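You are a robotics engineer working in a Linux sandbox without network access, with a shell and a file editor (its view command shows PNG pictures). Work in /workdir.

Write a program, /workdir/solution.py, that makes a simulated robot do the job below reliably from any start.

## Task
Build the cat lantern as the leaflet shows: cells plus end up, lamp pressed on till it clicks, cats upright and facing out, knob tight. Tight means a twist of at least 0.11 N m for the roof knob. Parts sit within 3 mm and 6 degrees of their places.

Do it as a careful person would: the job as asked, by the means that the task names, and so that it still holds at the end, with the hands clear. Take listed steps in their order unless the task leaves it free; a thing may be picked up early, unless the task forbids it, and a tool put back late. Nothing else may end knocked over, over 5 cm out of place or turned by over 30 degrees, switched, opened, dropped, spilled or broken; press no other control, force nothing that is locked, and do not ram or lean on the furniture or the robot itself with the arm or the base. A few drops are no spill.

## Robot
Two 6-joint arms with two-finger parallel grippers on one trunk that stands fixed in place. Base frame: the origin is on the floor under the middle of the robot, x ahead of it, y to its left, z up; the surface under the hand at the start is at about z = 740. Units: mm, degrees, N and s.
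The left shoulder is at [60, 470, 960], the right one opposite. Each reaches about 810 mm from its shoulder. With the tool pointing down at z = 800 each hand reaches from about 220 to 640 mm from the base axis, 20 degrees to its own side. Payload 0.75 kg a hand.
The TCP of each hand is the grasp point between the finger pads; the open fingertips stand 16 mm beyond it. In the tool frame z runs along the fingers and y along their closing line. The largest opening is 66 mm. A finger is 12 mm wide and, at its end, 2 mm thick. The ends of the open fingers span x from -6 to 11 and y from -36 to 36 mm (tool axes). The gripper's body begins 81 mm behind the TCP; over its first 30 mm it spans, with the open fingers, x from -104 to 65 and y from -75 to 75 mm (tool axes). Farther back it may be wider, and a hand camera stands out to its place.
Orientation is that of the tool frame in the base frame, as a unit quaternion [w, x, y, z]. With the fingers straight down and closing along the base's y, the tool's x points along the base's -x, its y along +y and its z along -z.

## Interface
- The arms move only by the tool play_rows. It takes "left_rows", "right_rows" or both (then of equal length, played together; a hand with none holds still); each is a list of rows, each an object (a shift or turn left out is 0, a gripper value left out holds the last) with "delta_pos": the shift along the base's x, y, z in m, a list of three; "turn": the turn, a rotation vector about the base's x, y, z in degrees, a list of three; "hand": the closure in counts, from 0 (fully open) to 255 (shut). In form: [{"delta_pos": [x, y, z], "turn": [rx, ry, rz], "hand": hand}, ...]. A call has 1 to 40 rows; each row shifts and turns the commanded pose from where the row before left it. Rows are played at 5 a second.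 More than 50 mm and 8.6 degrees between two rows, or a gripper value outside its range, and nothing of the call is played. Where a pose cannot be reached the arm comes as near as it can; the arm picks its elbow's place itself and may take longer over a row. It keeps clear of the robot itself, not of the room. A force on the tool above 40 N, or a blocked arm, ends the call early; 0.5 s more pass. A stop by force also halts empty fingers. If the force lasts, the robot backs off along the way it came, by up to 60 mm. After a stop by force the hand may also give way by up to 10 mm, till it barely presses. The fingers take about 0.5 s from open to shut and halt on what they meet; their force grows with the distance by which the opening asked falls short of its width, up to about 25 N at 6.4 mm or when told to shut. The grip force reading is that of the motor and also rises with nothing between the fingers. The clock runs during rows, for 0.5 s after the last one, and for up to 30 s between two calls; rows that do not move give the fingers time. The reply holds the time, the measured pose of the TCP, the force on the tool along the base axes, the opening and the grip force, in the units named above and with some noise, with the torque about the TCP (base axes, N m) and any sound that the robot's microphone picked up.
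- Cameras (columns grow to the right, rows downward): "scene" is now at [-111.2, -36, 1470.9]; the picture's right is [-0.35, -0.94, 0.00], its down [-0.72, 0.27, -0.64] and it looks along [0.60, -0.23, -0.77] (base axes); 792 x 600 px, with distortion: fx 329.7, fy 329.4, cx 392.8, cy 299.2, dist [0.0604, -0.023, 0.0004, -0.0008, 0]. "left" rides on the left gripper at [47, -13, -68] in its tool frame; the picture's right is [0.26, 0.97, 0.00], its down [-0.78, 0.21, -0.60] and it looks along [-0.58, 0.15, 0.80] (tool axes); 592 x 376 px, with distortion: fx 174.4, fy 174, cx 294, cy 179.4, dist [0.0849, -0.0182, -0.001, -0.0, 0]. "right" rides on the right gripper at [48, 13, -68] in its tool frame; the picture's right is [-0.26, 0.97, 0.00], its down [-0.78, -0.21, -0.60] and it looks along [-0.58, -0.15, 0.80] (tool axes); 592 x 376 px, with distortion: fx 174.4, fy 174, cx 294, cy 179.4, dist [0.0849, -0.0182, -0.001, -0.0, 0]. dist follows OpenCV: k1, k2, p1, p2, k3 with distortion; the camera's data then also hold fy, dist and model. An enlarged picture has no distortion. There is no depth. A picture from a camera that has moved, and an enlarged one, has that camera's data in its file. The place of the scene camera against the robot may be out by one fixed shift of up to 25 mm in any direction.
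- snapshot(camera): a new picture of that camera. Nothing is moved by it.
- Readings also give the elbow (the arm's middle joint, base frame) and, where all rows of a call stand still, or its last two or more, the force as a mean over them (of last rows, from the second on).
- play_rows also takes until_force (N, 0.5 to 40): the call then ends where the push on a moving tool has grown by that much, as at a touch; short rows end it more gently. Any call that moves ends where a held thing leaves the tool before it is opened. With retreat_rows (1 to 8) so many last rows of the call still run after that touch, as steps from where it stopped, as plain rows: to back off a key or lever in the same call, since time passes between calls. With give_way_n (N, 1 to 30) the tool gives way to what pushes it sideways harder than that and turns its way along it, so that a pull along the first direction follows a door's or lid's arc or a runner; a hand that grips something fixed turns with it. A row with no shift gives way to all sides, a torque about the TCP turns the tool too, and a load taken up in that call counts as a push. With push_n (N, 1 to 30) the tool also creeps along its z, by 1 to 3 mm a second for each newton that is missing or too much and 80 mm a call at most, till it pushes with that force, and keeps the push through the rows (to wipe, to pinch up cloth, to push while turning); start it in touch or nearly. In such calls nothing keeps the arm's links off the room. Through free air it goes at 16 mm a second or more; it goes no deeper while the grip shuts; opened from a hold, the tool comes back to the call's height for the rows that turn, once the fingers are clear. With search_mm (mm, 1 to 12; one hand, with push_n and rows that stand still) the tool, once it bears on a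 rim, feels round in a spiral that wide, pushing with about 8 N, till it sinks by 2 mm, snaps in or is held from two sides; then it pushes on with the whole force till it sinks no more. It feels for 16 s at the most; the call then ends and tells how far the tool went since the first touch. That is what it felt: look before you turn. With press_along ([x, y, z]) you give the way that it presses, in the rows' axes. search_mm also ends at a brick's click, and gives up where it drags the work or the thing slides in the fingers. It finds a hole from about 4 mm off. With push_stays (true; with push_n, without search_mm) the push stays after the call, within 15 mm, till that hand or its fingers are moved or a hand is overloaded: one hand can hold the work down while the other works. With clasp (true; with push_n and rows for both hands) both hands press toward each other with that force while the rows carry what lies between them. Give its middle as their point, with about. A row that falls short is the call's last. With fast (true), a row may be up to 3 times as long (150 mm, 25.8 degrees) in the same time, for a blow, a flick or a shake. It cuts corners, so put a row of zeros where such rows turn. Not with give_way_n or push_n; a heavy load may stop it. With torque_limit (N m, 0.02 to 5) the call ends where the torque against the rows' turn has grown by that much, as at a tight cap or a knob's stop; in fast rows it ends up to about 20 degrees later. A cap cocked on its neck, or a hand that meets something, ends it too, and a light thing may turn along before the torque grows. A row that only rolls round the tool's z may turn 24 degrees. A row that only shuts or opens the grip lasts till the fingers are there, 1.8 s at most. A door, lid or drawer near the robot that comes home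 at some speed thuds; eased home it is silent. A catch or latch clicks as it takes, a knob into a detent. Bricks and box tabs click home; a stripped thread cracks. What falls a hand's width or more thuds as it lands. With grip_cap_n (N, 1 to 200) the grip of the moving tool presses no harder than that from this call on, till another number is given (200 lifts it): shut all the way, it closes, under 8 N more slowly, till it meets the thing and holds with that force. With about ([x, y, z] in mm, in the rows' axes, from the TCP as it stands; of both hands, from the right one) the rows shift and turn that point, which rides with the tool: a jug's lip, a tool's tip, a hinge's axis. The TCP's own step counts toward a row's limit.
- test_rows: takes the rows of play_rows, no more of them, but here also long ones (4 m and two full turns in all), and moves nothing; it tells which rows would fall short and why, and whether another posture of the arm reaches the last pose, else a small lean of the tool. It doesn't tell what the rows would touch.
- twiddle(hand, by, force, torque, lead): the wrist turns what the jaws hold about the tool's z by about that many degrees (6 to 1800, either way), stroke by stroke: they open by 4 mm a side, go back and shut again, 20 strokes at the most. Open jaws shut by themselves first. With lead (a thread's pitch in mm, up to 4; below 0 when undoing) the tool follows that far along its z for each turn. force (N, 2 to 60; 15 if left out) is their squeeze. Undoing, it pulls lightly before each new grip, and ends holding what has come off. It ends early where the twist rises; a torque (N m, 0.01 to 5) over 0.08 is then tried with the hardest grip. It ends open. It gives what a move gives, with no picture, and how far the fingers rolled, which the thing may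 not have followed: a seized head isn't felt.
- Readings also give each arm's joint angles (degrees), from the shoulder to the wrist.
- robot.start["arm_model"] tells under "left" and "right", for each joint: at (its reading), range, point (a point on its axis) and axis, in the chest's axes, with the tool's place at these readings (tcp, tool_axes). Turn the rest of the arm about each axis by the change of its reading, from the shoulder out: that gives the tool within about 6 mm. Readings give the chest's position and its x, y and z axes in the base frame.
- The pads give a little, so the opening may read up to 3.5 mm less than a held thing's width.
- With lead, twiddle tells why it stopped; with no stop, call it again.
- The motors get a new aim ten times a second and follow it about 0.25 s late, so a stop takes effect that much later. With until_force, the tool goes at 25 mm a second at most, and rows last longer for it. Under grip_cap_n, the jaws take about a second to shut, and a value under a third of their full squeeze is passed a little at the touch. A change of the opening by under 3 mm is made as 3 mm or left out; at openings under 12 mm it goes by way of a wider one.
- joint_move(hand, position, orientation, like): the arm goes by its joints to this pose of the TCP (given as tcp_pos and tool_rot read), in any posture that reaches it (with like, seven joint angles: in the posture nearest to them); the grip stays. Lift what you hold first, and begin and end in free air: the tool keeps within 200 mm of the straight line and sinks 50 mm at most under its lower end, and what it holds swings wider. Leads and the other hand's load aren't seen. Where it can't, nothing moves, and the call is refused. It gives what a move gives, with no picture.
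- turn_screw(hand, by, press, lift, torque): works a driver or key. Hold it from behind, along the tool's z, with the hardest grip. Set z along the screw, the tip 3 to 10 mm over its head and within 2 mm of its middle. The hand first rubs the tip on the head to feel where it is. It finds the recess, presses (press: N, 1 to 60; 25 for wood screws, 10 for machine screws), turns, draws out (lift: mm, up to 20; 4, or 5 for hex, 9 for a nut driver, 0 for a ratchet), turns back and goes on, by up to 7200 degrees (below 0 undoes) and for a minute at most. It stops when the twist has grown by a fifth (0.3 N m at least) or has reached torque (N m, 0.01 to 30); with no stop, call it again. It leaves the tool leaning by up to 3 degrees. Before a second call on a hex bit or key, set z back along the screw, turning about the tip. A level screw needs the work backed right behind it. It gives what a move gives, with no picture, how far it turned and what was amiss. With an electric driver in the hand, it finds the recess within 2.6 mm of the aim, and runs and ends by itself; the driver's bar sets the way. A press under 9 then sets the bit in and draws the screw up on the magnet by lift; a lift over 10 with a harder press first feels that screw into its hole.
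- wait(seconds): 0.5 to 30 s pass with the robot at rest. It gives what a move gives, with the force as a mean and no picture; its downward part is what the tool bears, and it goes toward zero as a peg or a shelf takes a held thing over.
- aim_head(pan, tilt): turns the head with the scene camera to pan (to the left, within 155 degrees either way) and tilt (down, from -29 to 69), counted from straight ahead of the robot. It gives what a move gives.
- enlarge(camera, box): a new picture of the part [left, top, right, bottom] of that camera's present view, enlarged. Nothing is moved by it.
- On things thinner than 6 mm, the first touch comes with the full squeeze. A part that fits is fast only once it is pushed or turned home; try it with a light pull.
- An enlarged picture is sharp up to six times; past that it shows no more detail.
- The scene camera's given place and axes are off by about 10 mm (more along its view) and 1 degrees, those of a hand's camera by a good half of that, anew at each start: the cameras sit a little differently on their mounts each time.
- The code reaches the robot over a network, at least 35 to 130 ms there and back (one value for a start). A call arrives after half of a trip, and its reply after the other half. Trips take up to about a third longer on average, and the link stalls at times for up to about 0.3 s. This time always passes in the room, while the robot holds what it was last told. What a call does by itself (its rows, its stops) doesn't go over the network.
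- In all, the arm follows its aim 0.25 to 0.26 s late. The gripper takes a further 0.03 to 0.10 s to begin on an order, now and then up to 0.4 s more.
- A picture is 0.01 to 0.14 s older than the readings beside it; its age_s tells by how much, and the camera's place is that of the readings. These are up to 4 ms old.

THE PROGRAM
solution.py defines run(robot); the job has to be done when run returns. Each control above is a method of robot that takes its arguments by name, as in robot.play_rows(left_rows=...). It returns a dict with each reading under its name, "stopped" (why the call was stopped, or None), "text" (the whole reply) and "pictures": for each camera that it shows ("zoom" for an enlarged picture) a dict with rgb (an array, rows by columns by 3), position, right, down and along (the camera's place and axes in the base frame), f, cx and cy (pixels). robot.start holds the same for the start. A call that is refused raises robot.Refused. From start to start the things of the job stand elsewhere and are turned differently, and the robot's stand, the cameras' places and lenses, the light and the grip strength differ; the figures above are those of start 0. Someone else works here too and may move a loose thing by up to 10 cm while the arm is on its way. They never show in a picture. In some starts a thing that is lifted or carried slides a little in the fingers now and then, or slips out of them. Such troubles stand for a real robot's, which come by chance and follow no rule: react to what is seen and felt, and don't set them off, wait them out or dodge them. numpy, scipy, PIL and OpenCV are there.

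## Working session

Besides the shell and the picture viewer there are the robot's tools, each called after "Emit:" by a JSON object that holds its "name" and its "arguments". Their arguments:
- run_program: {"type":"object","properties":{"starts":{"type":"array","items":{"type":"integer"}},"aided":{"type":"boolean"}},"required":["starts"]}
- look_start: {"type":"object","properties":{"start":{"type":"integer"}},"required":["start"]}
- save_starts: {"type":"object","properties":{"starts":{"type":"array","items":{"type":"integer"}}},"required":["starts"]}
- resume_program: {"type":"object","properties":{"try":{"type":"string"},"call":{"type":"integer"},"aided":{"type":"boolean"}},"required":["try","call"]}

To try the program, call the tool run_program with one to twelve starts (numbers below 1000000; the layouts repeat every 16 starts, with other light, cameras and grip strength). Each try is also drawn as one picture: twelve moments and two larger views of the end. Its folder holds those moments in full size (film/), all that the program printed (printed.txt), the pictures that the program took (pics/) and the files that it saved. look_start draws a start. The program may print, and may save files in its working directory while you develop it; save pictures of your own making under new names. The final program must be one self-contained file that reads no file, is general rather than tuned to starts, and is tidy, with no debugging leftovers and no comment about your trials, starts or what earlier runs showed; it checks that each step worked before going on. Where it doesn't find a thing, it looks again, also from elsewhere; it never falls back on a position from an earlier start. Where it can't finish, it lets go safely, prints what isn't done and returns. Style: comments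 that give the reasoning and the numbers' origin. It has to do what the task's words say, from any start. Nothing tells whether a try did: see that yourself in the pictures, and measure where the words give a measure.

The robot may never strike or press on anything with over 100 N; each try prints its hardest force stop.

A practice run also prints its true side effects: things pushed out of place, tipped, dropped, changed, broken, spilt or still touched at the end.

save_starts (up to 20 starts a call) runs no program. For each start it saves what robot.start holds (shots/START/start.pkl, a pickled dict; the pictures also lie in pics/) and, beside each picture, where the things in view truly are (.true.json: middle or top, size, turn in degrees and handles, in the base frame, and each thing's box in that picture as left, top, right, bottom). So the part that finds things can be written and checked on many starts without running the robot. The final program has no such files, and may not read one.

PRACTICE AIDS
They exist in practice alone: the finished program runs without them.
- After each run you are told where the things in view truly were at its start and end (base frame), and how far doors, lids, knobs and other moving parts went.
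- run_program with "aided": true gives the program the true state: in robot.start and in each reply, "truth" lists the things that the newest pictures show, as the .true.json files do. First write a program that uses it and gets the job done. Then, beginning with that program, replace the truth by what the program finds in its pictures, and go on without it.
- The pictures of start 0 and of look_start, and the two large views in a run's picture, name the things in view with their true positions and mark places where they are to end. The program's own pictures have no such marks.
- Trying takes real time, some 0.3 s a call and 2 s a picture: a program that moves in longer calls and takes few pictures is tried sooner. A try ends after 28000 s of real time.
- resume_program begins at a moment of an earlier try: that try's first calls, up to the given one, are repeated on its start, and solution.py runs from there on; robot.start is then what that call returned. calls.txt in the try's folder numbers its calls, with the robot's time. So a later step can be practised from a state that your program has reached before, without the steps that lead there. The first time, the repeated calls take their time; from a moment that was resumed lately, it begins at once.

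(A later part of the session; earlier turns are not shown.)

```bash
cd /workdir && cat src/60_bench.py; cat dev/harness.py dev/x3.py dev/p2.py build.py
```

```text
# ---------------------------------------------------------------- looking and moving at the bench

class Trouble(Exception):
    """A step did not work."""


UPRIGHT = pose(R=turn(Y * 180))                  # the tool pointing straight down


def pointing(azimuth, tilt, roll=0):
    """The tool's axes when it leans out by tilt toward azimuth, rolled about its own z."""
    return about(2, azimuth) @ about(1, 180 - tilt) @ about(2, roll)


def around(point, size):
    """The corners of a box that reaches so far from a point."""
    return point + (np.indices((2, 2, 2)).reshape(3, -1).T * 2 - 1) * np.array(size)


class Bench:
    """The robot, the board before it and the things that are known to be there."""

    def __init__(self, robot):
        self.robot = robot
        self.arms = [Arm(robot, 'right'), Arm(robot, 'left')]
        self.eye = Frame(np.eye(4))
        self.deck = Frame(np.eye(4), shape=DECK)
        self.board, self.base = Frame(at(), shape=BOARD), Frame(at(), shape=BASE)
        self.leaflet = Frame(at(*LEAFLET_REST), shape=WEDGE)
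        self.parts, self.surveyed = kit_in_holders(), False

    def other(self, arm):
        return self.arms[arm is self.arms[0]]

    def solids(self):
        return [self.board, self.base, self.deck, *self.parts, *self.arms[0].body, *self.arms[1].body]

    def room(self, without=(), besides=()):
        things = [p for p in self.parts if p.parent is None and p not in without]
        return Room([self.board, self.base, self.deck, self.leaflet, *things, *besides])

    def look(self, arm, points=None, most=6):
        """A picture from an arm's camera, or the scene camera, enlarged on these points."""
        name, camera = (arm.side, arm.camera) if arm else ('scene', self.eye)
        lens = self.robot.start['pictures'][name]
        size = np.array(lens['rgb'].shape[1::-1])
        middle, half = size / 2, size / 2
        if points is not None:
            seen = carry(inv(camera.place()), points)
            flat = np.clip(seen[:, :2] / np.maximum(seen[:, 2:], 1), -2, 2)
            pixels = flat * (1 + lens['dist'][0] * (flat ** 2).sum(1, keepdims=True)) * lens['f']
            pixels = np.clip(pixels + [lens['cx'], lens['cy']], 0, size)
            half = half * np.clip(((np.ptp(pixels, axis=0) + 12) / size).max(), 1 / most, 1)
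            middle = np.clip((pixels.min(0) + pixels.max(0)) / 2, half, size - half)
        reply = self.robot.enlarge(camera=name, box=np.round(np.r_[middle - half, middle + half]).astype(int).tolist())
        return View(reply['pictures']['zoom'], camera)

    def rest_joints(self, arm):
        """Beside the board's end and high over it, where the arm hides nothing from the scene camera."""
        return joints_for(pose((235, 20 * arm.sign, 110), pointing(0, 10)))

    def rest(self, arm):
        if np.abs(arm.q - self.rest_joints(arm)).max() > 3:
            self.travel(arm, self.rest_joints(arm))

    def passable(self, arm, path, room, crowd):
        """Whether the arm and what it holds keep clear along these joint readings."""
        poses = np.array([arm.tool_at(q) for q in path])
        tips, roots, palm = hand_points(arm.side, arm.width)
        load = [carry(p.T, p.points) for p in self.parts if p.parent is arm.tool]
        forearms = np.array([T @ arm.wrist(q) for T, q in zip(poses, path)])
        bodies = [(poses, np.concatenate([tips[::3], roots, *load]), 4), (poses, palm, 6), (forearms, FOREARM_POINTS, 10)]
        # Fast rows cut corners, so away from its ends the path needs a wider berth.
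        gone = norm(poses[:, None, :3, 3] - poses[[0, -1], :3, 3], axis=2).min(1)
        for frames, points, margin in bodies:
            if not (room.clear(frames[1:], points, margin).all() and room.clear(frames[gone > 45], points, 18).all()):
                return False
            placed = points[::3] @ frames[:, :3, :3].transpose(0, 2, 1) + frames[:, None, :3, 3]
            gaps = crowd.query(placed, distance_upper_bound=41)[0].min(1)
            if (gaps < np.clip(gone * 0.6, 10, 40))[1:].any():
                return False
        return True

    def travel(self, arm, goal):
        """Takes an arm to these joint readings: straight if it can, else over the things or round them."""
        room, other = self.room(), self.other(arm)
        crowd = cKDTree(np.concatenate(
            [carry(other.tool.T, np.concatenate(hand_points(other.side, other.width))),
             carry(other.forearm.T, FOREARM_POINTS),
             *(carry(p.place(), p.points) for p in self.parts if p.parent is other.tool)]))

        def moved(q, rise, back):
            T = arm.tool_at(q)
            for inward in range(0, 200, 15):
                near = arm.joints(shifted(T, Z * rise - T[:3, 2] * back - inward * heading(q[0])))
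                if near[2] > LOWEST[2]:
                    break
            return np.clip(near, LOWEST, HIGHEST)

        routes = [[goal]]
        for rise, back in ((50, 0), (0, 70), (100, 0), (50, 120), (160, 0)):
            first, last = moved(arm.q, rise, back), moved(goal, rise, back)
            routes += [[first, goal], [last, goal], [first, last, goal]]
        routes += [[first, self.rest_joints(arm), last, goal] for first, last, _ in routes[3::3]]
        for stops in routes:
            legs = zip([arm.q] + stops, stops)
            path = np.concatenate([np.linspace(a, b, int(np.abs((b - a) * [9, 9, 7, 4, 4, 2]).max() / 14) + 2) for a, b in legs])
            if self.passable(arm, path, room, crowd):
                #dbg dbg('travel',arm.side,len(stops),goal)
                if arm.swing(stops)['stopped']:
                    raise Trouble(f'the {arm.side} arm met something on its way')
                return
        raise Trouble(f'no clear way for the {arm.side} arm')

    def find_board(self):
        """Clears the view, and finds the board with the scene camera."""
        for arm in self.arms:
            arm.swing([self.rest_joints(arm)])
        self.robot.aim_head(pan=0, tilt=50)
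        for _ in range(3):
            picture = self.robot.enlarge(camera='scene', box=[132, 90, 660, 490])['pictures']['zoom']
            # The search spans 220 mm round the middle of both arms' reach, over a table 740 mm high.
            self.eye.T = at(-430, 60, TABLE_Z - 740) @ camera_pose(picture)
            things = [self.board, self.base, *self.parts]
            if register(View(picture, self.eye), self.eye, things, [], 220) > 0.45:
                break
        else:
            raise Trouble('the board with the kit is not in view')
        self.find_leaflet(View(picture, self.eye))
        self.deck.T = self.eye.T @ inv(camera_pose(picture))
        self.deck.T = at(*self.deck.T[:2, 3], TABLE_Z - 740, bearing(self.deck.T[:, 0]))
        for arm in self.arms:
            arm.stand = self.deck.T @ arm.shoulder
            arm.update()

    def find_leaflet(self, view):
        """Puts the leaflet in place of the wedge that has stood for it."""
        tries = [Frame(at(*LEAFLET_REST) @ at(y=y), spread((20, 25, 0.3), (0.1, 0.5, 6)), shape=LEAFLET) for y in (-60, 0, 60)]
        fits = [fit([view], [leaflet], [leaflet], self.parts)[0] for leaflet in tries]
        #dbg dbg('leaflet',fits,tries[np.argmax(fits)].T[:3,3])
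        if max(fits) > 0.75:
            self.leaflet = tries[np.argmax(fits)]

    def calibrate(self, arm):
        """Looks at the board with the wrist in several postures."""
        things = [self.board, self.base, *self.parts]
        aim = np.array([10, 190, 20] if arm.sign > 0 else [0, -40, 10])
        outward = bearing(aim - arm.stand[:3, 3])
        for aside, tilt, roll in ((0, 25, 0), (0, 45, 75), (50, 40, -20), (-45, 35, 10), (0, 15, -80), (0, 55, -10)):
            R = pointing(outward + aside * arm.sign, tilt, roll)
            poses = np.array([pose(aim - R[:, 2] * far, R) for far in range(150, 330, 15)])
            good = (room_in_joints(arm.joints(poses)) > 0) & self.room().takes_hand(poses, arm.side, WIDEST, (60, 60, 60))
            if not good.any():
                continue
            self.travel(arm, arm.joints(poses[good][0]))
            view = self.look(arm, around(aim, (110, 110, 20)), most=1.6)
            if arm.sightings:
                arm.tool.cov = arm.tool_doubt()
                agree, _, (arm.tool.cov,) = fit([view], things, [arm.tool], self.solids())
            else:
                agree = register(view, arm.tool, things, arm.body, 100)
            #dbg dbg('cal',arm.side,agree,change_of(arm.tool_at(arm.q),arm.tool.T)); keep(view,things,self.solids(),'cal')
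            if agree > 0.45:
                arm.calibrate()
            arm.update()
        if len(arm.sightings) < 4:
            raise Trouble(f'the {arm.side} camera does not make out the board')
        self.deck.T = arm.base() @ inv(arm.shoulder)

    def vantage(self, arm, point, eyes):
        """Joint readings that put an arm's camera at one of these places, with the point in plain view."""
        outward = bearing(point - arm.stand[:3, 3])
        turns = np.array([pointing(outward + aside, tilt, roll) for aside in (0, -40, 40, -90, 90)
                          for tilt in range(0, 80, 15) for roll in range(-150, 151, 30)])
        poses = np.tile(np.eye(4), (len(eyes), len(turns), 1, 1))
        poses[..., :3, :3] = turns
        poses[..., :3, 3] = np.array(eyes)[:, None] - turns @ arm.camera.T[:3, 3]
        poses = poses.reshape(-1, 4, 4)
        # The fingers fill the picture's lower part, so the point should show well above its middle.
        lenses = poses @ arm.camera.T
        seen = unit(((point - lenses[:, :3, 3])[:, None] @ lenses[:, :3, :3])[:, 0])
        aslant = np.arccos(seen @ unit(np.array([0, -0.42, 1]))) / RAD
        q = arm.joints(poses)
        cost = aslant + 0.1 * np.abs(q - arm.q).max(1) + 10 * (np.arange(len(poses)) // len(turns))
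        good = np.flatnonzero((aslant < 20) & (room_in_joints(q) > 0))
        good = good[self.room().takes_hand(poses[good], arm.side, arm.width, (25, 25, 25))]
        return q[good[np.argmin(cost[good])]] if len(good) else None

    def covers(self):
        return [self.deck, *self.arms[0].body, *self.arms[1].body]

    def known(self):
        return [self.board, self.base, *self.parts] + [self.leaflet] * (self.leaflet.shape is LEAFLET)

    def locate_tool(self, arm, view):
        """Finds an arm's pose from the known things in a view of its camera, and learns from it."""
        arm.tool.cov = arm.tool_doubt() + SCATTER
        things = [self.board, self.base, *(p for p in self.parts if p.parent is None)]
        agree, count, (cov,) = fit([view], things, [arm.tool], self.solids())
        #dbg dbg('  tool',arm.side,agree,count,change_of(arm.tool_at(arm.q),arm.tool.T))
        if agree < 0.45 or count < 150:
            arm.update()
            return
        seen, arm.tool.cov = arm.camera.place(), cov
        arm.calibrate()
        arm.anchor(seen)

    def follow_board(self):
        """The board slides under a sideways push of some newtons; then all else moves against it."""
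        view = self.look(None, around(0 * Z, (BOARD_X, BOARD_Y, 0)))
        room = Frame(np.eye(4))
        view.camera = Frame(self.eye.T, parent=room)
        for shift in (1.5, 12):
            room.T, room.cov = np.eye(4), spread((shift, shift, 0.02), (0.002, 0.002, shift / 6))
            agree = fit([view], [self.board, self.base], [room], self.solids())[0]
            if agree > 0.5:
                break
        moved = norm(change_of(np.eye(4), room.T) * [1, 1, 0, 0, 0, BOARD_Y * RAD])
        #dbg if moved>.3 or agree<.6: dbg('  board',agree,change_of(np.eye(4), room.T))
        if agree > 0.5 and moved > 0.7:
            for arm in self.arms:
                arm.shift(room.T)
            beside = [p for p in self.parts if p.parent is None and (np.abs(p.middle()[:2]) > [BOARD_X, BOARD_Y]).any()]
            for thing in [self.eye, self.deck, self.leaflet, *beside]:
                thing.T = room.T @ thing.T

    def overview(self):
        """Enlarged pictures of the whole table from the scene camera, whose pose they refine."""
        for arm in self.arms:
            self.rest(arm)
        if self.surveyed:
            self.follow_board()
        self.surveyed = True
        views = [self.look(None, around((x, y, 0), (120, 165, 0))).freeze(self.covers())
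                 for x in (-125, 85) for y in (-330, 0, 330)]
        for _ in range(2):
            self.eye.cov = transfer(self.eye.T) @ spread(1.5, 0.5) @ transfer(self.eye.T).T
            fit(views, [self.board, self.base, *self.parts], [self.eye], [], wide=False)
        return views

    def close_views(self, points):
        """Views from above these points of the table, each taken by the nearer arm."""
        views = []
        for arm in self.arms:
            for point in (np.array([x, y, 10]) for x, y in points if (y > 50) == (arm.sign > 0)):
                home = unit((arm.stand[:3, 3] - point) * [1, 1, 0])
                q = self.vantage(arm, point, [point + Z * 220 + home * k for k in (0, 50, 100, 160)])
                if q is not None:
                    self.travel(arm, q)
                    view = self.look(arm, around(point, (125, 125, 20)), most=3)
                    self.locate_tool(arm, view)
                    views.append(view.freeze(self.covers()))
            self.rest(arm)
        return views

    def search(self, wanted, near=None):
        """Finds parts of the wanted kinds, looking first round the point near, if one is given."""
        points = [(x, y) for x, ys in ((-150, (-300, -70, 140, 350)), (90, (-300, -70, 140, 300, 420))) for y in ys]
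        batches = [points]
        if near is not None:
            points.sort(key=lambda point: norm(point - near[:2]))
            batches = [points[:2], points[2:]]
        wanted, views = list(wanted), []

        def take(searched, least):
            for part in identify(wanted, searched, views, self.known(), least) if wanted else []:
                #dbg dbg('found',part.kind.name,part.rating,part.middle(),angle_between(part.T[:3,2],Z))
                wanted.remove(part.kind)
                self.parts.append(part)

        tiles = self.overview()
        for batch in batches:
            close = self.close_views(batch) if wanted else []
            views += [note_light(view, self.board, self.known()) for view in close + tiles * (not views)]
            for searched in [tiles] + [[view] for view in close]:
                take(searched, 0.5)
        take(views, 0.42)
        if wanted:
            raise Trouble(f'a {wanted[0].name} is nowhere to be seen')

    def measure(self, arm, part, bearers=(), focus=None):
        """Measures a part against an arm's tool, within its covariance; returns the share of it that agrees.

        The hand's camera gives the finest measure across its view, and the scene camera adds the depth.
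        """
        self.follow_board()
        points = carry(part.place(), part.points[::5])
        wide = self.look(arm, around(part.middle(), 110), most=1.6)
        self.locate_tool(arm, wide)
        views = [self.look(arm, np.r_[points, around(part.middle(), 20)], most=5), self.look(None, points)]
        if focus is not None:
            views.append(self.look(arm, focus, most=5))
        solids, first = self.solids(), part.T
        fit(views, [part], [part], solids)
        for bearer in bearers:
            fit(views, [bearer], [bearer], solids)
        arm.tool.cov = SCATTER
        things = [self.board, self.base, part, *bearers]
        fit(views + [wide], things, [arm.tool, part, *bearers], solids, wide=False)
        arm.anchor(arm.camera.place())
        agree = np.concatenate([Outline(view, [part], solids).agreement() for view in views])
        #dbg dbg('  measure',part.kind.name,[(round(float(a.mean()),2),len(a)) for a in (Outline(v,[part],solids).agreement() for v in views) if len(a)],change_of(first,part.T))
        #dbg for v in views: keep(v,things,solids,part.kind.name)
        return agree.sum() / (len(agree) + 20)

# ---- dev harness (not part of the final program)
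import pickle, time, builtins, traceback, sys
np.set_printoptions(precision=2,suppress=True,linewidth=200)
ALL=[]; _OUT=[]; _LOG=[]; _STATE={'t':0,'n':0,'pic':0}
def dbg(*a):
    _OUT.append('%6.1f #%d '%(_STATE['t'],_STATE['n'])+' '.join(('%.2f'%x if isinstance(x,(float,np.floating)) else str(x)) for x in a))
    with open('out.txt','a') as f: f.write(_OUT[-1]+'\n')
def overlay(v,things,others=(),title=''):
    im=v.rgb.astype('u1').copy()
    if things:
        o=Outline(v,list(things),list(others),most=1500); ok=o.agreement()
        for q,a in zip(o.pixels,ok): cv2.circle(im,tuple(np.round(q*8).astype(int)),5,(0,255,0) if a else (255,0,255),-1,cv2.LINE_AA,3)
    cv2.putText(im,title,(3,14),0,.5,(0,255,255),1)
    return im
def keep(v,things,others=(),title=''):
    _STATE['pic']+=1
    cv2.imwrite('o%04d_%d.jpg'%(_STATE['n'],_STATE['pic']),overlay(v,things,others,'#%d %s'%(_STATE['n'],title))[...,::-1],[1,88])
class Spy:
    def __init__(s,r): s._r=r; s.start=r.start; s.Refused=r.Refused; _LOG.append(('start',{},r.start))
    def __getattr__(s,n):
        f=getattr(s._r,n)
        def g(**k):
            r=f(**k); _STATE['n']+=1; _STATE['t']=r.get('t',_STATE['t'])
            c={a:b for a,b in r.items() if a!='pictures'}
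            c['pictures']={a:{x:y for x,y in p.items() if x!='rgb'} for a,p in r.get('pictures',{}).items()}
            _LOG.append((n,k,c))
            extra=[x for x in r['text'].split('\n') if x.split(':')[0] not in r and 'joints allow' not in x and x.strip()]
            if n not in('enlarge','snapshot') and(r.get('stopped') or extra): dbg('   reply',n,r.get('stopped'),extra)
            return r
        return g
_run=run
def run(robot):
    t=time.time(); c=time.process_time()
    try: _run(Spy(robot))
    except Exception: dbg(traceback.format_exc())
    finally:
        pickle.dump(_LOG,open('log.pkl','wb'))
        dbg('END real %.0f cpu %.0f'%(time.time()-t,time.process_time()-c))
        builtins.print(_OUT[-1][:100]+"".join(x[-300:] for x in _OUT if "Traceback" in x))
SKIP=[]
def try_knob(self,arm,part,seat):
    dbg('knob at',part.place()[:3,3],arm.force)
    for k in range(3):
        r=arm.robot.twiddle(hand=arm.side,by=720,force=15,torque=0.2,lead=1.25); arm.read(r)
        dbg('twiddle',part.place()[:3,3],arm.force,r['text'][:400])
        v=self.bench.look(None,around(part.middle(),30)); keep(v,[part],self.bench.solids(),'knob')
    arm.lose_track()
    self.let_go(arm,part); self.check_seated(arm,part,seat,0)
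from all import *
K={k.name:k for k,_ in STEPS}
LEAF=[(176,-24,4),(184,100,6.6),(197,13,10.4),(194,36,4.7),(192,36,6.2),(197,39,-9.6),(159,-30,1.3),(176,96,-5.6),(196,106,-4.1),(167,4,2.4),(172,-20,1.3),(164,-26,-2.2),(191,16,7.8),(184,25,-1),(197,64,-6.4),(162,-12,-2.4)]
def bench(n):
    b=Bench(Fake(n)); o=origin(n); b.deck.T=at(*-o)
    for a in b.arms: a.stand=b.deck.T@a.shoulder; a.q=b.rest_joints(a); a.update()
    b.parts=kit_in_holders()+[Part(K[k],T) for k,T,r in pickle.load(open('lab%d.pkl'%n,'rb'))]
    if n==4: b.parts.append(Part(CELLS,at(124,335)))
    if n==11: b.parts.append(Part(CELLS,at(134,320)))
    b.leaflet=Frame(at(*LEAF[n][:2],-13,LEAF[n][2]),shape=LEAFLET)
    return b
def tilt(G): return '%.0f@%.0f'%(angle_between(G[:3,2],-Z)*(-1 if G[2,0]>0.01 else 1),carry(G,PINCH)[2])
def sim(n,only=None):
    b=bench(n); t0=time.time(); out=[]; passes=0
    for kind,seats in STEPS[:int(os.environ.get('N',8))]:
        seats=list(seats); line=[]
        ordered=in_order(b,kind,seats)
        while ordered:
            seat=ordered[0].seat
            try:
                part,arm,G,w=choose(b,ordered)
            except Trouble as e:
                line.append('FAIL(%s)'%[round(float(c.min()),1) for c in ordered[0].hoped[0].values()]); part=[p for p in b.parts if p.kind is kind and p.seat is None][0]; arm=None
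            if arm:
                s=arm.side[0].upper()+tilt(G); pc=pick_efforts(arm,b.room([part]),part); i=np.abs(kind.turns@kind.grips[:,None]-G).sum((2,3)).argmin(); s+='(%.1f)'%pc.ravel()[i]
                part.attach(arm.tool)
                for hop in range(3):
                    room=b.room(); c,ix=best_of(place_efforts(arm,room,kind,seat,G[None],np.array([w])))
                    m=ordered[0].meeting(arm,G,w,int(hop==0)) if c>PASSING else (np.inf,)
                    if c<=m[0]: s+=' =%.1f'%c+('^%d'%kind.drops[ix[2]] if ix[2] else ''); break
                    arm=b.other(arm); _,_,G,w=m; s+='[%.1f]>'%m[0]+arm.side[0].upper()+tilt(G); passes+=1
                line.append(s)
            part.parent=None; part.T=seat; part.seat=seat; ordered.pop(0)
        out.append(kind.name[:4]+': '+', '.join(line))
    print(n,'%.0fs'%(time.time()-t0),'passes',passes,'\n   '+'\n   '.join([' | '.join(out[:3]),*out[3:5],' | '.join(out[5:])]),flush=True)
if __name__=='__main__':
    for n in map(int,sys.argv[1:]): sim(n)
import glob,sys,re
# build.py            -> final solution.py
# build.py dev [file] -> with the logging harness (and an experiment that redefines run)
src='\n\n'.join(open(f).read() for f in sorted(glob.glob('/workdir/src/*.py')))
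if len(sys.argv)>1:
    src=re.sub(r'(?m)^(\s*)#dbg ',r'\1',src)
    for f in sys.argv[2:]: src+='\n'+open(f).read()
    src+=open('/workdir/dev/harness.py').read()
else:
    src=re.sub(r'(?m)^\s*#dbg .*\n','',src)
compile(src,'solution.py','exec')
open('/workdir/solution.py','w').write(src); print(len(src.split('\n')),'lines')
```

```bash
cd /workdir && cat src/30_vision.py src/35_plan_view.py
```

```text
# ---------------------------------------------------------------- seeing
# Poses are measured by laying the edges of the shapes over those of a picture.

class Frame:
    """An uncertain pose in a parent frame (the board, if none), and the shape that stands there."""

    def __init__(self, T, cov=None, parent=None, shape=None):
        self.T, self.cov, self.parent, self.shape = T, cov, parent, shape

    def place(self):
        return self.T if self.parent is None else self.parent.place() @ self.T

    def rides_on(self, other):
        return self is other or self.parent is not None and self.parent.rides_on(other)

    def attach(self, parent):
        self.T = self.place() if parent is None else inv(parent.place()) @ self.place()
        self.parent = parent


class View:
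    """An enlarged picture (these have no distortion) and the frame of its camera."""

    def __init__(self, picture, camera):
        self.camera, self.covers, self.light = camera, [], np.zeros(3)
        self.f, self.centre = picture['f'], np.array([picture['cx'], picture['cy']])
        self.rgb = np.asarray(picture['rgb'], np.float32)
        self.size = np.array(self.rgb.shape[1::-1])
        self.smooth = cv2.GaussianBlur(self.rgb, (0, 0), 0.9)
        self.gx = cv2.Sobel(self.smooth, cv2.CV_32F, 1, 0, scale=1 / 8)
        self.gy = cv2.Sobel(self.smooth, cv2.CV_32F, 0, 1, scale=1 / 8)
        # Most pixels lie on no edge, so the median slope is the camera's grain.
        self.faint = max(2.0, 2.5 * np.median(np.hypot(self.gx[::3, ::3], self.gy[::3, ::3])))
        self.found = self.distances = None

    def freeze(self, covers):
        """Makes the view fit to keep: notes where its camera and the robot's own parts now are."""
        self.camera = Frame(self.camera.place()) if self.camera.parent else self.camera
        self.covers = [Frame(thing.place(), shape=thing.shape) for thing in covers]
        return self

    def pixels(self, points):
        """Where points given in the camera's axes show."""
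        return points[..., :2] / np.maximum(points[..., 2:], 1e-6) * self.f + self.centre

    def project(self, points):
        return self.pixels(carry(inv(self.camera.place()), points))

    def rays(self, pixels):
        flat = (np.asarray(pixels, float) - self.centre) / self.f
        return np.concatenate([flat, np.ones_like(flat[..., :1])], -1)

    def on_level(self, pixels, z):
        """The points at height z that these pixels show."""
        T = self.camera.place()
        way = self.rays(pixels) @ T[:3, :3].T
        return T[:3, 3] + way * ((z - T[2, 3]) / way[..., 2:])

    def inside(self, pixels, border=4):
        return ((pixels > border) & (pixels < self.size - 1 - border)).all(-1)

    def read(self, image, pixels):
        grid = np.asarray(pixels, np.float32).reshape(len(pixels), -1, 2)
        values = cv2.remap(image, grid, None, cv2.INTER_LINEAR, borderMode=cv2.BORDER_REPLICATE)
        return values.reshape(*np.shape(pixels)[:-1], -1)

    def edge_distances(self):
        """For each of 8 directions, every pixel's distance to the nearest edge that faces that way."""
        if self.distances is None:
            best = np.argmax(self.gx ** 2 + self.gy ** 2, 2)[..., None]
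            gx, gy = (np.take_along_axis(g, best, 2)[..., 0] for g in (self.gx, self.gy))
            self.found = cv2.Canny((gx * 16).astype(np.int16), (gy * 16).astype(np.int16),
                                   16 * self.faint, 16 * 1.8 * self.faint, L2gradient=True) > 0
            way = np.arctan2(gy, gx) * (8 / np.pi)
            self.distances = np.array([cv2.distanceTransform(
                (~self.found | (np.abs(wrapped(way - k, 8)) > 0.9)).astype(np.uint8), cv2.DIST_L2, 3)
                for k in range(8)])
        return self.distances

    def surfaces(self, things):
        """The triangles that face the camera within its view, in its axes, and whose they are."""
        back = inv(self.camera.place())
        low, high = self.rays([[0, 0], self.size])[:, :2]
        found, owners = [np.zeros((0, 3, 3))], [np.zeros((0, 2), int)]
        for k, thing in enumerate(things):
            t = carry(back @ thing.place(), thing.shape.triangles)
            out = (t[..., :2] < low * t[..., 2:]).all(1) | (t[..., :2] > high * t[..., 2:]).all(1)
            keep = np.flatnonzero(~out.any(1))
            keep = keep[(np.cross(t[keep, 0], t[keep, 1]) * t[keep, 2]).sum(1) < 0]
            found.append(t[keep])
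            owners.append(np.c_[np.full(len(keep), k), keep])
        return np.concatenate(found), np.concatenate(owners)

    def covered(self, things):
        """A picture that is 1 where these things show."""
        mask = np.zeros(self.size[::-1], np.uint8)
        for corners in self.surfaces(things)[0]:
            kept = []
            for a, b in zip(corners, np.roll(corners, -1, axis=0)):
                kept += [a] if a[2] > 5 else []
                kept += [a + (b - a) * (5 - a[2]) / (b[2] - a[2])] if (a[2] > 5) != (b[2] > 5) else []
            if kept:
                cv2.fillConvexPoly(mask, np.round(self.pixels(np.array(kept))).astype(np.int32), 1)
        return mask

    def cast(self, triangles, pixels):
        """The depth of the nearest of these triangles at each pixel, and its index (-1 for none)."""
        rays = self.rays(pixels).astype(np.float32)
        sides = np.cross(triangles, np.roll(triangles, -1, axis=1))
        volume = (sides[:, 0] * triangles[:, 2]).sum(1)
        walls = unit(sides).astype(np.float32)
        depth, index = np.full(len(rays), np.inf), np.full(len(rays), -1)
        for start in range(0, len(rays), 1000):
            i, j = np.nonzero(np.logical_and.reduce([rays[start:start + 1000] @ walls[:, k].T <= 0
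                                                     for k in range(3)]))
            i += start
            far = volume[j] / np.minimum((rays[i] * sides[j].sum(1)).sum(1), -1e-9)
            order = np.argsort(-far)
            depth[i[order]], index[i[order]] = far[order], j[order]
        return depth, index


class Outline:
    """Points along those edges of some things that a view should show."""

    def __init__(self, view, things, others, most=700, whole=False):
        self.view, self.things = view, things
        back = inv(view.camera.place())
        ends, owner = [], []
        for k, thing in enumerate(things):
            T, shape = back @ thing.place(), thing.shape
            e = carry(T, shape.edges)
            facing = ((shape.normals @ T[:3, :3].T) * unit(e[:, :1])).sum(2) < 0
            shows = (facing[:, 0] != facing[:, 1]) | (shape.sharp & facing.any(1))
            ends.append(e[shows & (e[..., 2].max(1) > 20)])
            owner.append(np.full(len(ends[-1]), k))
        ends, owner = np.concatenate(ends), np.concatenate(owner)
        # Cut edges short 20 mm before the camera, then space points evenly in the picture.
        for a, b in ((0, 1), (1, 0)):
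            near = ends[:, a, 2] < 20
            part = (20 - ends[near, a, 2:]) / (ends[near, b, 2:] - ends[near, a, 2:])
            ends[near, a] += part * (ends[near, b] - ends[near, a])
        px = view.pixels(ends)
        length = norm(px[:, 1] - px[:, 0], axis=1)
        length[(px < 0).all(1).any(1) | (px > view.size).all(1).any(1)] = 0
        total = np.cumsum(length)
        along = np.arange(2, total[-1] if len(total) else 0, 4.0)
        edge = np.searchsorted(total, along)
        part = (1 - (total[edge] - along) / length[edge])[:, None]
        pixels = px[edge, 0] * (1 - part) + px[edge, 1] * part
        keep = np.flatnonzero(view.inside(pixels, 6))
        keep = keep[::1 + len(keep) // (2 * most)]
        edge, part, pixels = edge[keep], part[keep], pixels[keep]
        depth = 1 / ((1 - part[:, 0]) / ends[edge, 0, 2] + part[:, 0] / ends[edge, 1, 2])
        solid = things if whole else things + [t for t in others if t not in things] + view.covers
        front = view.cast(view.surfaces(solid)[0], pixels)[0]
        keep = np.flatnonzero(front > depth - 0.3)
        edge = edge[keep]
        self.pixels, self.owner = pixels[keep], owner[edge]
        self.points = view.rays(self.pixels) * depth[keep, None]
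        self.normal = unit(px[edge, 1] - px[edge, 0]) @ [[0, 1], [-1, 0]]
        # An edge is found to about 0.4 pixel, and the shapes are true to about 0.1 mm.
        self.noise = np.hypot(0.4, 0.1 * view.f / depth[keep])

    def motion(self, free):
        """How each point moves in the picture with a change of the free frames: points x 2 x 6n."""
        view, p = self.view, self.points
        lens = np.zeros((len(p), 2, 3))
        lens[:, 0, 0] = lens[:, 1, 1] = view.f / p[:, 2]
        lens[:, :, 2] = -view.f * p[:, :2] / p[:, 2:] ** 2
        columns = []
        for frame in free:
            T = inv(view.camera.place()) @ frame.place()
            sign = np.array([int(t.rides_on(frame)) for t in self.things]) - view.camera.rides_on(frame)
            swing = np.cross(T[:3, :3].T, (p - T[:3, 3])[:, None]).transpose(0, 2, 1) * RAD
            columns.append(np.concatenate([lens @ T[:3, :3], lens @ swing], 2) * sign[self.owner, None, None])
        return np.concatenate(columns, 2)

    def candidates(self, reach):
        """The three clearest edges across each point: their offsets in pixels and their weights."""
        view, steps = self.view, np.arange(-reach - 1, reach + 2)
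        spots = self.pixels[:, None] + steps[:, None] * self.normal[:, None]
        n, gx, gy = self.normal[:, None, None], view.read(view.gx, spots), view.read(view.gy, spots)
        across = norm(gx * n[..., 0] + gy * n[..., 1], axis=2) / 1.5
        aslant = norm(gx * n[..., 1] - gy * n[..., 0], axis=2) / 1.5
        a, b, c = across[:, :-2], across[:, 1:-1], across[:, 2:]
        peak = (b > a) & (b >= c) & (b > view.faint) & (aslant[:, 1:-1] < 0.6 * b)
        offset = steps[1:-1] + 0.5 * (a - c) / np.minimum(a - 2 * b + c, -1e-6) * peak
        weight = peak * b / (b + 3 * view.faint)
        best = np.argsort(-weight, 1)[:, :3]
        return np.take_along_axis(offset, best, 1), np.take_along_axis(weight, best, 1)

    def agreement(self):
        """Which points have an edge of the picture right under them."""
        if not len(self.pixels):
            return np.zeros(0, bool)
        offset, weight = self.candidates(4)
        return ((weight > 0) & (np.abs(offset) < 0.8 + 1.5 * self.noise[:, None])).any(1)


def block_diagonal(blocks):
    M = np.zeros((6 * len(blocks),) * 2)
    for k, b in enumerate(blocks):
        M[6 * k:6 * k + 6, 6 * k:6 * k + 6] = b
    return M


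def search(outlines, free, cov):
    """The change, within the reach of cov, that brings the outlines nearest to edges of the pictures.

    Many guesses are scored, and the best ones bred, while the tolerated distance shrinks.
    """
    random = np.random.default_rng(0)
    root = np.linalg.cholesky(cov)
    picks = [slice(None, None, 1 + len(o.pixels) // 220) for o in outlines]
    moves = [o.motion(free)[pick] @ root for o, pick in zip(outlines, picks)]
    flat = np.concatenate(moves).reshape(-1, len(cov))
    power, axes = np.linalg.eigh(flat.T @ flat / len(flat))
    swing = np.sqrt(np.maximum(power, 1e-9))
    tolerance = 1.5
    while np.prod(np.maximum(1, 2.5 * swing / tolerance)) > 3000:
        tolerance *= 1.15
    guesses = random.standard_normal((4000, len(cov))) * 1.25 * (swing > 0.3 * tolerance)
    guesses[0] = 0
    while True:
        score = -0.004 * (guesses ** 2).sum(1)
        for o, pick, move in zip(outlines, picks, moves):
            distances = o.view.edge_distances()
            way = np.round(np.arctan2(o.normal[pick, 1], o.normal[pick, 0]) * 8 / np.pi).astype(int) % 8
            u, v = (np.clip(np.float32(guesses) @ np.float32(move[:, k] @ axes).T + o.pixels[pick, k] + 0.5,
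                            0, o.view.size[k] - 1).astype(np.int32) for k in (0, 1))
            near = distances[way, v, u] / tolerance
            score += (1 / (1 + near * near)).sum(1) / (len(flat) / 2)
        best = guesses[np.argsort(-score)[:50]]
        if tolerance <= 1.5:
            return root @ axes @ best[0]
        jitter = np.minimum(0.7 * tolerance / swing, 0.4)
        guesses = np.r_[best, np.repeat(best, 24, 0) + random.standard_normal((1200, len(cov))) * jitter]
        tolerance = max(1.5, 0.7 * tolerance)


def fit(views, things, free, others, wide=True):
    """Moves the free frames till the things lie on the pictures' edges, within their covariances.

    Returns the share of the outline that agrees, the number of its points and the new covariances.
    """
    first = [frame.T for frame in free]
    cov = block_diagonal([frame.cov for frame in free])
    prior = np.linalg.inv(cov)
    information = prior
    for reach in ((0,) if wide else ()) + (6, 3):
        outlines = [o for o in (Outline(view, things, others) for view in views) if len(o.pixels) > 5]
        if not outlines:
            return 0.0, 0, [frame.cov for frame in free]
        if reach == 0:
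            step = search(outlines, free, cov)
        else:
            J = np.concatenate([(o.motion(free) * o.normal[..., None]).sum(1) for o in outlines])
            offset, weight = (np.concatenate(c) for c in zip(*(o.candidates(reach) for o in outlines)))
            noise = np.concatenate([o.noise for o in outlines])[:, None]
            gone = np.concatenate([change_of(T, frame.T) for T, frame in zip(first, free)])
            step = np.zeros(len(cov))
            for slack in np.geomspace(reach / 2.5, reach / 8, 7):
                miss = offset - (J @ step)[:, None]
                like = weight * np.exp(-0.5 * miss ** 2 / (slack ** 2 + noise ** 2))
                # Neighbouring points err alike, so about eight of them count as one.
                share = like / (like.sum(1, keepdims=True) + 0.15) / noise ** 2 / 8
                information = prior + (J * share.sum(1)[:, None]).T @ J
                step = np.linalg.solve(information, J.T @ (share * offset).sum(1) - prior @ gone)
        for k, frame in enumerate(free):
            frame.T = nudged(frame.T, step[6 * k:6 * k + 6])
    agree = ((weight > 0) & (np.abs(offset - (J @ step)[:, None]) < 0.6 + 1.5 * noise)).any(1)
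    after = np.linalg.inv(information)
    return agree.mean(), len(agree), [after[k:k + 6, k:k + 6] for k in range(0, len(after), 6)]
# ---------------------------------------------------------------- finding the board from far off

def drawn_flat(eye, things, corner, size, step):
    """The things as seen from eye, thrown onto the board's plane: rows along y, step mm a pixel."""
    image = np.zeros((size[1], size[0], 3), np.float32)
    triangles = np.concatenate([carry(t.place(), t.shape.triangles) for t in things])
    colours = np.concatenate([t.shape.colours for t in things])
    rays = triangles - eye
    shown = np.flatnonzero(((np.cross(rays[:, 0], rays[:, 1]) * rays[:, 2]).sum(1) < 0)
                           & (rays[..., 2].max(1) < -20))
    spots = (eye - rays * eye[2] / np.minimum(rays[..., 2:], -20))[..., :2]
    spots = np.round((spots - corner) / step * 16).astype(np.int32)
    for k in shown[np.argsort(triangles[shown, :, 2].mean(1))]:
        cv2.fillConvexPoly(image, spots[k], colours[k].tolist(), cv2.LINE_8, 4)
    return image


def contrast(image, valid, blur):
    """How each pixel's colour stands out from its surroundings, whatever the light."""
    weight = valid[..., None].astype(np.float32)
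    level = np.log(image + 30) * weight
    around = cv2.GaussianBlur(level, (0, 0), blur) / (cv2.GaussianBlur(weight, (0, 0), blur)[..., None] + 1e-3)
    return np.tanh(2 * (level - around)) * weight


def board_offset(view, things, covers, reach, yaws):
    """The shift and turn in the board's plane that take a camera to its place, and the match (0 to 1).

    The picture is thrown onto that plane, and a drawing of the things is slid over it.
    """
    step, half = 3, np.array([BOARD_X, BOARD_Y])
    drawing = drawn_flat(view.camera.place()[:3, 3], things, -half, 2 * half // step, step)
    pattern = contrast(drawing, drawing.any(2), 10)
    size = 2 * (half + reach) // step
    grid = np.stack([*np.meshgrid(np.arange(size[0]), np.arange(size[1])), np.zeros(size[::-1])], -1)
    grid = grid * step - [*(half + reach), 0]
    covered = view.covered(covers)
    best = (-1, None)
    for yaw in yaws:
        pixels = view.project(carry(at(yaw=yaw), grid))
        valid = view.inside(pixels) & (view.read(covered, pixels)[..., 0] == 0)
        seen = contrast(view.read(view.smooth, pixels), valid, 10)
        power = cv2.matchTemplate(np.float32(valid), (pattern ** 2).sum(2), cv2.TM_CCORR)
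        clutter = cv2.matchTemplate((seen ** 2).sum(2), np.ones_like(pattern[..., 0]), cv2.TM_CCORR)
        score = cv2.matchTemplate(seen, pattern, cv2.TM_CCORR) / np.sqrt(
            np.maximum(power, 0.2 * (pattern ** 2).sum()) * np.maximum(clutter, 1))
        _, top, _, spot = cv2.minMaxLoc(score)
        if top > best[0]:
            best = (top, inv(at(yaw=yaw) @ at(*(np.array(spot) * step - reach))))
    return best[1], best[0]


def register(view, frame, things, others, reach):
    """Moves a frame that bears a camera, from up to reach mm off, till its picture fits the things."""
    offset, match = board_offset(view, things, others, reach, range(-9, 10, 3))
    frame.T = offset @ frame.T
    # What is left after that is mostly a swing of the camera about the board's middle.
    J = transfer(frame.T)
    frame.cov = J @ spread((3, 3, 8), 2) @ J.T
    for _ in range(2):
        agree, count, (cov,) = fit([view], things, [frame], others)
        frame.cov = 0.1 * frame.cov + cov
    frame.cov = cov
    return agree if match > 0.25 else 0
```

```bash
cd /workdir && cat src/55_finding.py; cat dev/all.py
```

```text
# ---------------------------------------------------------------- finding loose parts
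# Edges that no known thing explains mark the spots.  There each way that a part can lie is
# tried against the edges, and the best guesses are fitted and checked for their colours.

SEARCHED = (-250, 185, -480, 540)     # the table's near part, from its edge to the leaflet: x, x, y, y
# How far light and shade move a colour: its brightness, red against green and green against
# blue, as logarithms.  The cells' glossy blue mirrors the wood, and the diffuser glows.
SHADING = {BLUE: (0.5, 0.3, 0.33), WHITE: (0.3, 0.08, 0.12), AMBER: (0.35, 0.2, 0.25), GOLD: (0.4, 0.12, 0.2),
           BROWN: (0.25, 0.1, 0.14), YELLOW: (0.3, 0.1, 0.2), CREAM: (0.3, 0.08, 0.13), BLACK: (0.5, 0.15, 0.2),
           ORANGE: (0.3, 0.15, 0.2)}


def doubt_at(part, shift, angle):
    """A part's covariance from deviations along and about the board's axes, at the part's middle."""
    J = transfer(inv(pose(part.middle())) @ part.place())
    return J @ spread(shift, angle) @ J.T


def sightings(views, part, most=3):
    """The views that show a part largest."""
    sizes = [v.f / carry(inv(v.camera.place()), part.middle())[2] * v.inside(v.project(part.middle()), -10) for v in views]
    return [views[k] for k in np.argsort(sizes)[::-1][:most] if sizes[k] > 0]


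def hues(rgb):
    level = np.log(np.asarray(rgb, float) + 12)
    return np.stack([level.mean(-1), level[..., 0] - level[..., 1], level[..., 1] - level[..., 2]], -1)


def shown(view, spots, thing, others):
    """Which of these pixels show the thing, and the colours that it has there."""
    triangles, owners = view.surfaces([thing] + [t for t in others if t is not thing] + view.covers)
    owners = np.r_[owners, [[-1, 0]]][view.cast(triangles, spots)[1]]
    mine = owners[:, 0] == 0
    return spots[mine], thing.shape.colours[owners[mine, 1]]


def note_light(view, board, others):
    """Notes the colour of a view's light, which the board's wood shows."""
    spots = np.stack(np.meshgrid(np.arange(8, view.size[0], 16), np.arange(8, view.size[1], 16)), -1).reshape(-1, 2)
    spots, colours = shown(view, spots, board, others)
    spots = spots[(colours == WOOD).all(1)]
    if len(spots) >= 20:
        view.light = hues(np.percentile(view.read(view.smooth, spots), 60, axis=0)) - hues(WOOD)
    return view


def colour_match(views, part, others):
    """How well the pictures have the part's colours where it should show: 0 to 1."""
    misses = {}
    for view in views:
        corners = view.project(carry(part.place(), part.points[::5]))
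        spots = np.stack(np.meshgrid(*np.linspace(corners.min(0), corners.max(0), 22).T), -1).reshape(-1, 2)
        spots, colours = shown(view, spots[view.inside(spots)], part, others)
        for colour, leeway in SHADING.items():
            mine = spots[(colours == colour).all(1)]
            if len(mine) > 5:
                miss = (np.median(hues(view.read(view.smooth, mine)), 0) - view.light - hues(colour)) / leeway
                misses.setdefault(colour, []).append(miss @ miss)
    return np.exp(-np.mean([np.median(m) for m in misses.values()]) / 12) if misses else 0


def stray_spots(view, known):
    """Pixels round which a view has many edges that the known things do not explain."""
    view.edge_distances()
    explained = cv2.dilate(view.covered(view.covers), np.ones((9, 9), np.uint8))
    for spot in np.round(Outline(view, known, [], most=20000).pixels).astype(int):
        cv2.circle(explained, tuple(spot.tolist()), 4, 1, -1)
    v, u = np.nonzero(view.found & (explained == 0))
    slope = norm(np.hypot(view.gx[v, u], view.gy[v, u]), axis=1)
    ground = view.on_level(np.c_[u, v], 10)
    mm = carry(inv(view.camera.place()), ground)[:, 2] / view.f
    x0, x1, y0, y1 = SEARCHED
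    length = np.histogram2d(ground[:, 0], ground[:, 1], [np.arange(x0, x1, 3), np.arange(y0, y1, 3)],
                            weights=np.clip(mm, 0, 1.5) * slope / (slope + 8 * view.faint))[0]
    length = cv2.GaussianBlur(length.astype(np.float32), (0, 0), 2.7) * 46
    spots = []
    while length.max() > 4 and len(spots) < 60:
        i, j = np.unravel_index(length.argmax(), length.shape)
        spots.append(view.project([x0 + 3 * i + 1.5, y0 + 3 * j + 1.5, 10]))
        cv2.circle(length, (int(j), int(i)), 6, 0, -1)
    return spots


def coloured(view, spot, kind):
    """Whether one of a kind's colours shows within 15 mm of a pixel."""
    grid = np.stack(np.meshgrid(*[np.arange(-15, 16, 2)] * 2, 0), -1).reshape(-1, 3)
    seen = hues(view.read(view.smooth, view.project(view.on_level(spot, 10) + grid))) - view.light
    return any((norm((seen - hues(colour)) / leeway, axis=1) < 1.7).mean() > 0.03
               for colour, leeway in SHADING.items() if (kind.shape.colours == colour).all(1).any())


def guesses(kind, view, spot):
    """The ways that a part of this kind can lie under a pixel: level, or leaning on the board's edge."""
    near = 6 + 0.8 * kind.shape.radius
    for R in kind.rests:
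        turned = (kind.points - kind.shape.middle) @ R.T
        for level, lean in ((0, 0), (TABLE_Z, 0), (TABLE_Z, 16), (TABLE_Z, 34)):
            middle = view.on_level(spot, level - turned[:, 2].min())
            beyond = np.abs(middle[:2]) - [BOARD_X, BOARD_Y]
            if lean:
                sides = np.flatnonzero((np.abs(beyond) < near) & (beyond.max() < near) & (R[2, 2] > 0.9))
                tilts = [turn(np.cross(Z, np.eye(3)[k] * np.sign(middle[k])) * lean) for k in sides]
            else:
                tilts = [np.eye(3)] if (beyond.max() > -5 if level else beyond.max() < near) else []
            for tilt in tilts:
                middle = view.on_level(spot, level - (turned @ tilt[2]).min())
                part = Part(kind, pose(middle, tilt @ R) @ pose(-kind.shape.middle))
                rocking = 6 if lean else 0.7 if abs(R[2, 2]) > 0.99 else 3
                part.cov = doubt_at(part, (2, 2, 2 if lean else 0.3), (rocking, rocking, 6))
                yield part


def slid_to_edges(part, view):
    """Slides a guess over the table to where its outline fits best; returns how much that stands out."""
    outline = Outline(view, [part], [], most=45, whole=True)
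    if len(outline.pixels) < 12:
        return 0
    middle = part.middle()
    scale = view.f / carry(inv(view.camera.place()), middle)[2]
    step = max(1, round(1.1 * scale))
    reach = int(min(0.7 * part.shape.radius + 4, 26) * scale / step)
    offsets = np.arange(-reach, reach + 1) * step
    way = np.round(np.arctan2(outline.normal[:, 1], outline.normal[:, 0]) * 8 / np.pi).astype(int) % 8
    u, v = (np.clip(outline.pixels[:, k, None].astype(int) + offsets, 0, view.size[k] - 1) for k in (0, 1))
    near = view.edge_distances()[way[:, None, None], v[:, :, None], u[:, None]] / max(1.3, 1.1 * scale)
    score = (1 / (1 + near * near)).mean(0)
    i, j = np.unravel_index(score.argmax(), score.shape)
    part.T = shifted(part.T, view.on_level(view.project(middle) + offsets[[j, i]], middle[2]) - middle)
    return score.max() - score.mean()


def rests(part, room, slack):
    """Whether a part could lie there, give or take slack mm: inside nothing, and borne under its middle."""
    points = carry(part.place(), part.points)
    if (points[:, 2] < room.height(points) - slack).mean() > 0.1:
        return False
    borne = points[points[:, 2] < room.height(points, 2) + slack, :2] - part.middle()[:2]
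    return len(borne) > 0 and max(borne.min(0).max(), -borne.max(0).min()) < 3 + slack


def overlap(part, other):
    gaps = cKDTree(carry(other.place(), other.points)).query(carry(part.place(), part.points))[0]
    return (gaps < 3).mean() > 0.1


def identify(wanted, searched, views, known, least):
    """Finds parts of the wanted kinds in the searched views; the other views help to check them."""
    room = Room(known)
    spots = [(view, spot) for view in searched for spot in stray_spots(view, known)]
    rated = []
    for kind in dict.fromkeys(wanted):
        slid = [(slid_to_edges(part, view), part, view) for view, spot in spots if coloured(view, spot, kind)
                for part in guesses(kind, view, spot)]
        tried = []
        for _, part, view in sorted(slid, key=lambda guess: -guess[0])[:300]:
            first = np.r_[part.middle(), 15 * part.T[:3, 2]]
            if any(norm(first - other) < 3 for other in tried) or not rests(part, room, 6):
                continue
            if colour_match([view], part, known) < 0.4:
                continue
            tried.append(first)
            best = [view] + sightings([v for v in views if v is not view], part, 2)
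            agree, count, _ = fit(best, [part], [part], known)
            # Few edge points may agree by chance, so they count for less; and most parts stand upright.
            rating = (agree * count / (count + 40) * colour_match(best, part, known) * rests(part, room, 2.5)
                      * (1 if part.T[2, 2] > 0.7 else 0.95))
            #dbg part.note=(agree,count,colour_match(best, part, known))
            rated.append((rating, part))
            if len(tried) >= 8 + 4 * wanted.count(kind):
                break
    found, wanted = [], list(wanted)
    for rating, part in sorted(rated, key=lambda guess: -guess[0]):
        #dbg part.rating=rating; ALL.append(part)
        if rating > least and part.kind in wanted and not any(overlap(part, other) for other in found):
            found.append(part)
            wanted.remove(part.kind)
    return found
import glob,pickle,time,json,sys,os,re
ALL=[]
def dbg(*a): pass
def keep(*a): pass
for _f in sorted(glob.glob('/workdir/src/*.py')): exec(compile(re.sub(r'(?m)^(\s*)#dbg ',r'\1',open(_f).read()),_f,'exec'))
np.set_printoptions(precision=2,suppress=True,linewidth=200)
def load(run):
    L=pickle.load(open(f'/workdir/runs/{run}/log.pkl','rb'))
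    for l in L:
        if 'pic' in l and l['pic']['rgb'].ndim<3: l['pic']['rgb']=cv2.imdecode(l['pic']['rgb'],1)
    return L
def static():
    return [Frame(at(),shape=BOARD),Frame(at(),shape=BASE),Frame(at(*FRAME_REST),shape=FRAME)]+[Frame(at(*p,1,-90),shape=POST) for p in POST_HOLDERS]+[Frame(at(*p,.3)@pose(R=turn(Y*2.3)),shape=PANEL) for p in PANEL_RACKS]
def overlay(v,things,others=(),sc=1,title=''):
    im=cv2.resize(v.rgb.astype('u1'),None,fx=sc,fy=sc,interpolation=cv2.INTER_CUBIC)
    o=Outline(v,list(things),list(others),most=3000); ok=o.agreement()
    for q,a in zip(o.pixels,ok):
        cv2.circle(im,tuple(np.round(((q+.5)*sc-.5)*8).astype(int)),6,(0,255,0) if a else (255,0,255),-1,cv2.LINE_AA,3)
    cv2.putText(im,title,(3,14),0,.5,(0,255,255),1)
    return im
def sheet(ims,out='/workdir/pics/a.png',cols=3):
    h=max(i.shape[0] for i in ims); w=max(i.shape[1] for i in ims)
    W=np.zeros((h*((len(ims)+cols-1)//cols),w*cols,3),'u1')
    for k,i in enumerate(ims): W[k//cols*h:k//cols*h+i.shape[0],k%cols*w:k%cols*w+i.shape[1]]=i
    cv2.imwrite(out,W[...,::-1])
class Fake:
    def __init__(s,n): s.start=pickle.load(open(f'/workdir/shots/{n}/start.pkl','rb'))
POST00={0:(382,42),1:(482,-8),2:(482,42),3:(432,92),4:(482,42),5:(382,-58),6:(482,-8),7:(432,-108),8:(432,42),9:(382,-58),10:(382,92),11:(432,-8),12:(432,92),13:(432,-8),14:(482,-58),15:(432,92)}
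def origin(n): return np.array([POST00[n%16][0]+8,POST00[n%16][1]-122,754.])
def rundir(run):
    return (glob.glob(f'/workdir/keep/{run}*')+glob.glob(f'/workdir/runs/{run}*'))[0]
class Log:
    def __init__(s,run):
        s.d=rundir(run); s.all=pickle.load(open(s.d+'/log.pkl','rb')); s.start=s.all[0][2]
        s.calls=[l for l in s.all if l[0]!='note']; s.notes=[l[1] for l in s.all if l[0]=='note']
    def pic(s,n):
        k=sum(c[0]=='enlarge' for c in s.calls[:n]); f=sorted(glob.glob(s.d+'/pics/*_zoom.png'),key=lambda f:int(f.split('/')[-1].split('_')[0]))[k]
        p=s.calls[n][2]['pictures']['zoom']; return dict(p,rgb=cv2.imread(f)[...,::-1].copy())
def survey(n):
    """scene views, hand views (frozen), truth of survey run of layout n"""
    L=Log('0*_start%d'%(16+n)); S=[]; H=[]
    for k in L.notes:
        v=View(L.pic(k['n']),Frame(k['cam'])); v.n=k['n']
        v.covers=[Frame(k['deck'],shape=DECK)]
        for T,w,F,side in zip(k['tools'],k['widths'],k['forearms'],('right','left')):
            v.covers+=[Frame(T@at(y=s*w/2),shape=f) for f,s in zip(FINGERS,(1,-1))]+[Frame(T,shape=PALMS[side]),Frame(F,shape=LOWER_ARM)]
        (S if k['tag']=='scene' else H).append(v)
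    tr={(t['name'],tuple(t['centre'])):t for k in L.notes for t in L.calls[k['n']][2].get('truth',[]) if 'centre' in t}
    return S,H,list(tr.values()),L
```

```bash
cd /workdir && python build.py dev dev/x3.py && cat dev/pa.txt dev/pb.txt
```

```text
2008 lines
0 4s passes 0 
   cell: L15@41(0.3) =0.3, L-30@41(1.0) =2.3, FAIL([0.0, inf]) | lamp: L30@17(0.5) =1.0 | diff: R0@9(0.0) =0.0
   
4 4s passes 0 
   cell: L30@41(1.4) =1.5, R30@41(1.0) =2.1, FAIL([0.1, inf]) | lamp: R15@16(0.9) =0.3 | diff: L30@9(2.3) =3.8
   
6 6s passes 1 
   cell: L45@41(2.8) =3.2, R30@41(1.6) =2.1, L-45@10(12.8)[9.8]>R30@41 =1.1 | lamp: R15@16(0.5) =0.3 | diff: R0@9(0.0) =0.0
   
8 7s passes 2 
   cell: L30@41(1.5) =1.0, L-90@25(0.9)[9.0]>R7@41 =0.2, L-90@25(1.8)[8.9]>R15@41 =0.3 | lamp: R30@17(1.1) =1.0 | diff: R0@9(0.0) =0.0
   
11 9s passes 3 
   cell: L7@41(0.2)[15.4]>R90@10[8.9]>L45@41 =2.6, L90@10(2.6)[6.6]>R0@41 =0.1, FAIL([0.1, inf]) | lamp: R-15@16(0.6) =0.3 | diff: R0@9(0.0) =0.0
   
13 4s passes 0 
   cell: L-30@41(1.1) =2.9, R15@41(0.3) =0.5, FAIL([0.1, inf]) | lamp: R0@15(0.1) =0.0 | diff: R0@9(0.0) =0.0
   
1 4s passes 2 
   cell: L45@41(2.8) =3.2, L90@10(1.1)[6.5]>R0@41 =0.1, R-30@41(3.3) =1.5 | lamp: R15@16(0.5) =0.3 | diff: L180@9(0.0)[6.8]>R0@9 =0.0
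   
9 4s passes 1 
   cell: R7@41(0.1) =0.3, R-15@41(1.9) =0.3, L90@10(2.6)[6.5]>R0@41 =0.1 | lamp: L45@6(3.1) =3.2 | diff: R7@9(0.3) =0.1
   
3 4s passes 1 
   cell: L15@41(0.3) =0.3, L-15@41(0.3) =2.0, L90@10(1.2)[6.5]>R0@41 =0.0 | lamp: R-15@16(0.5) =0.6 | diff: R-45@9(2.7) =3.4
   
```

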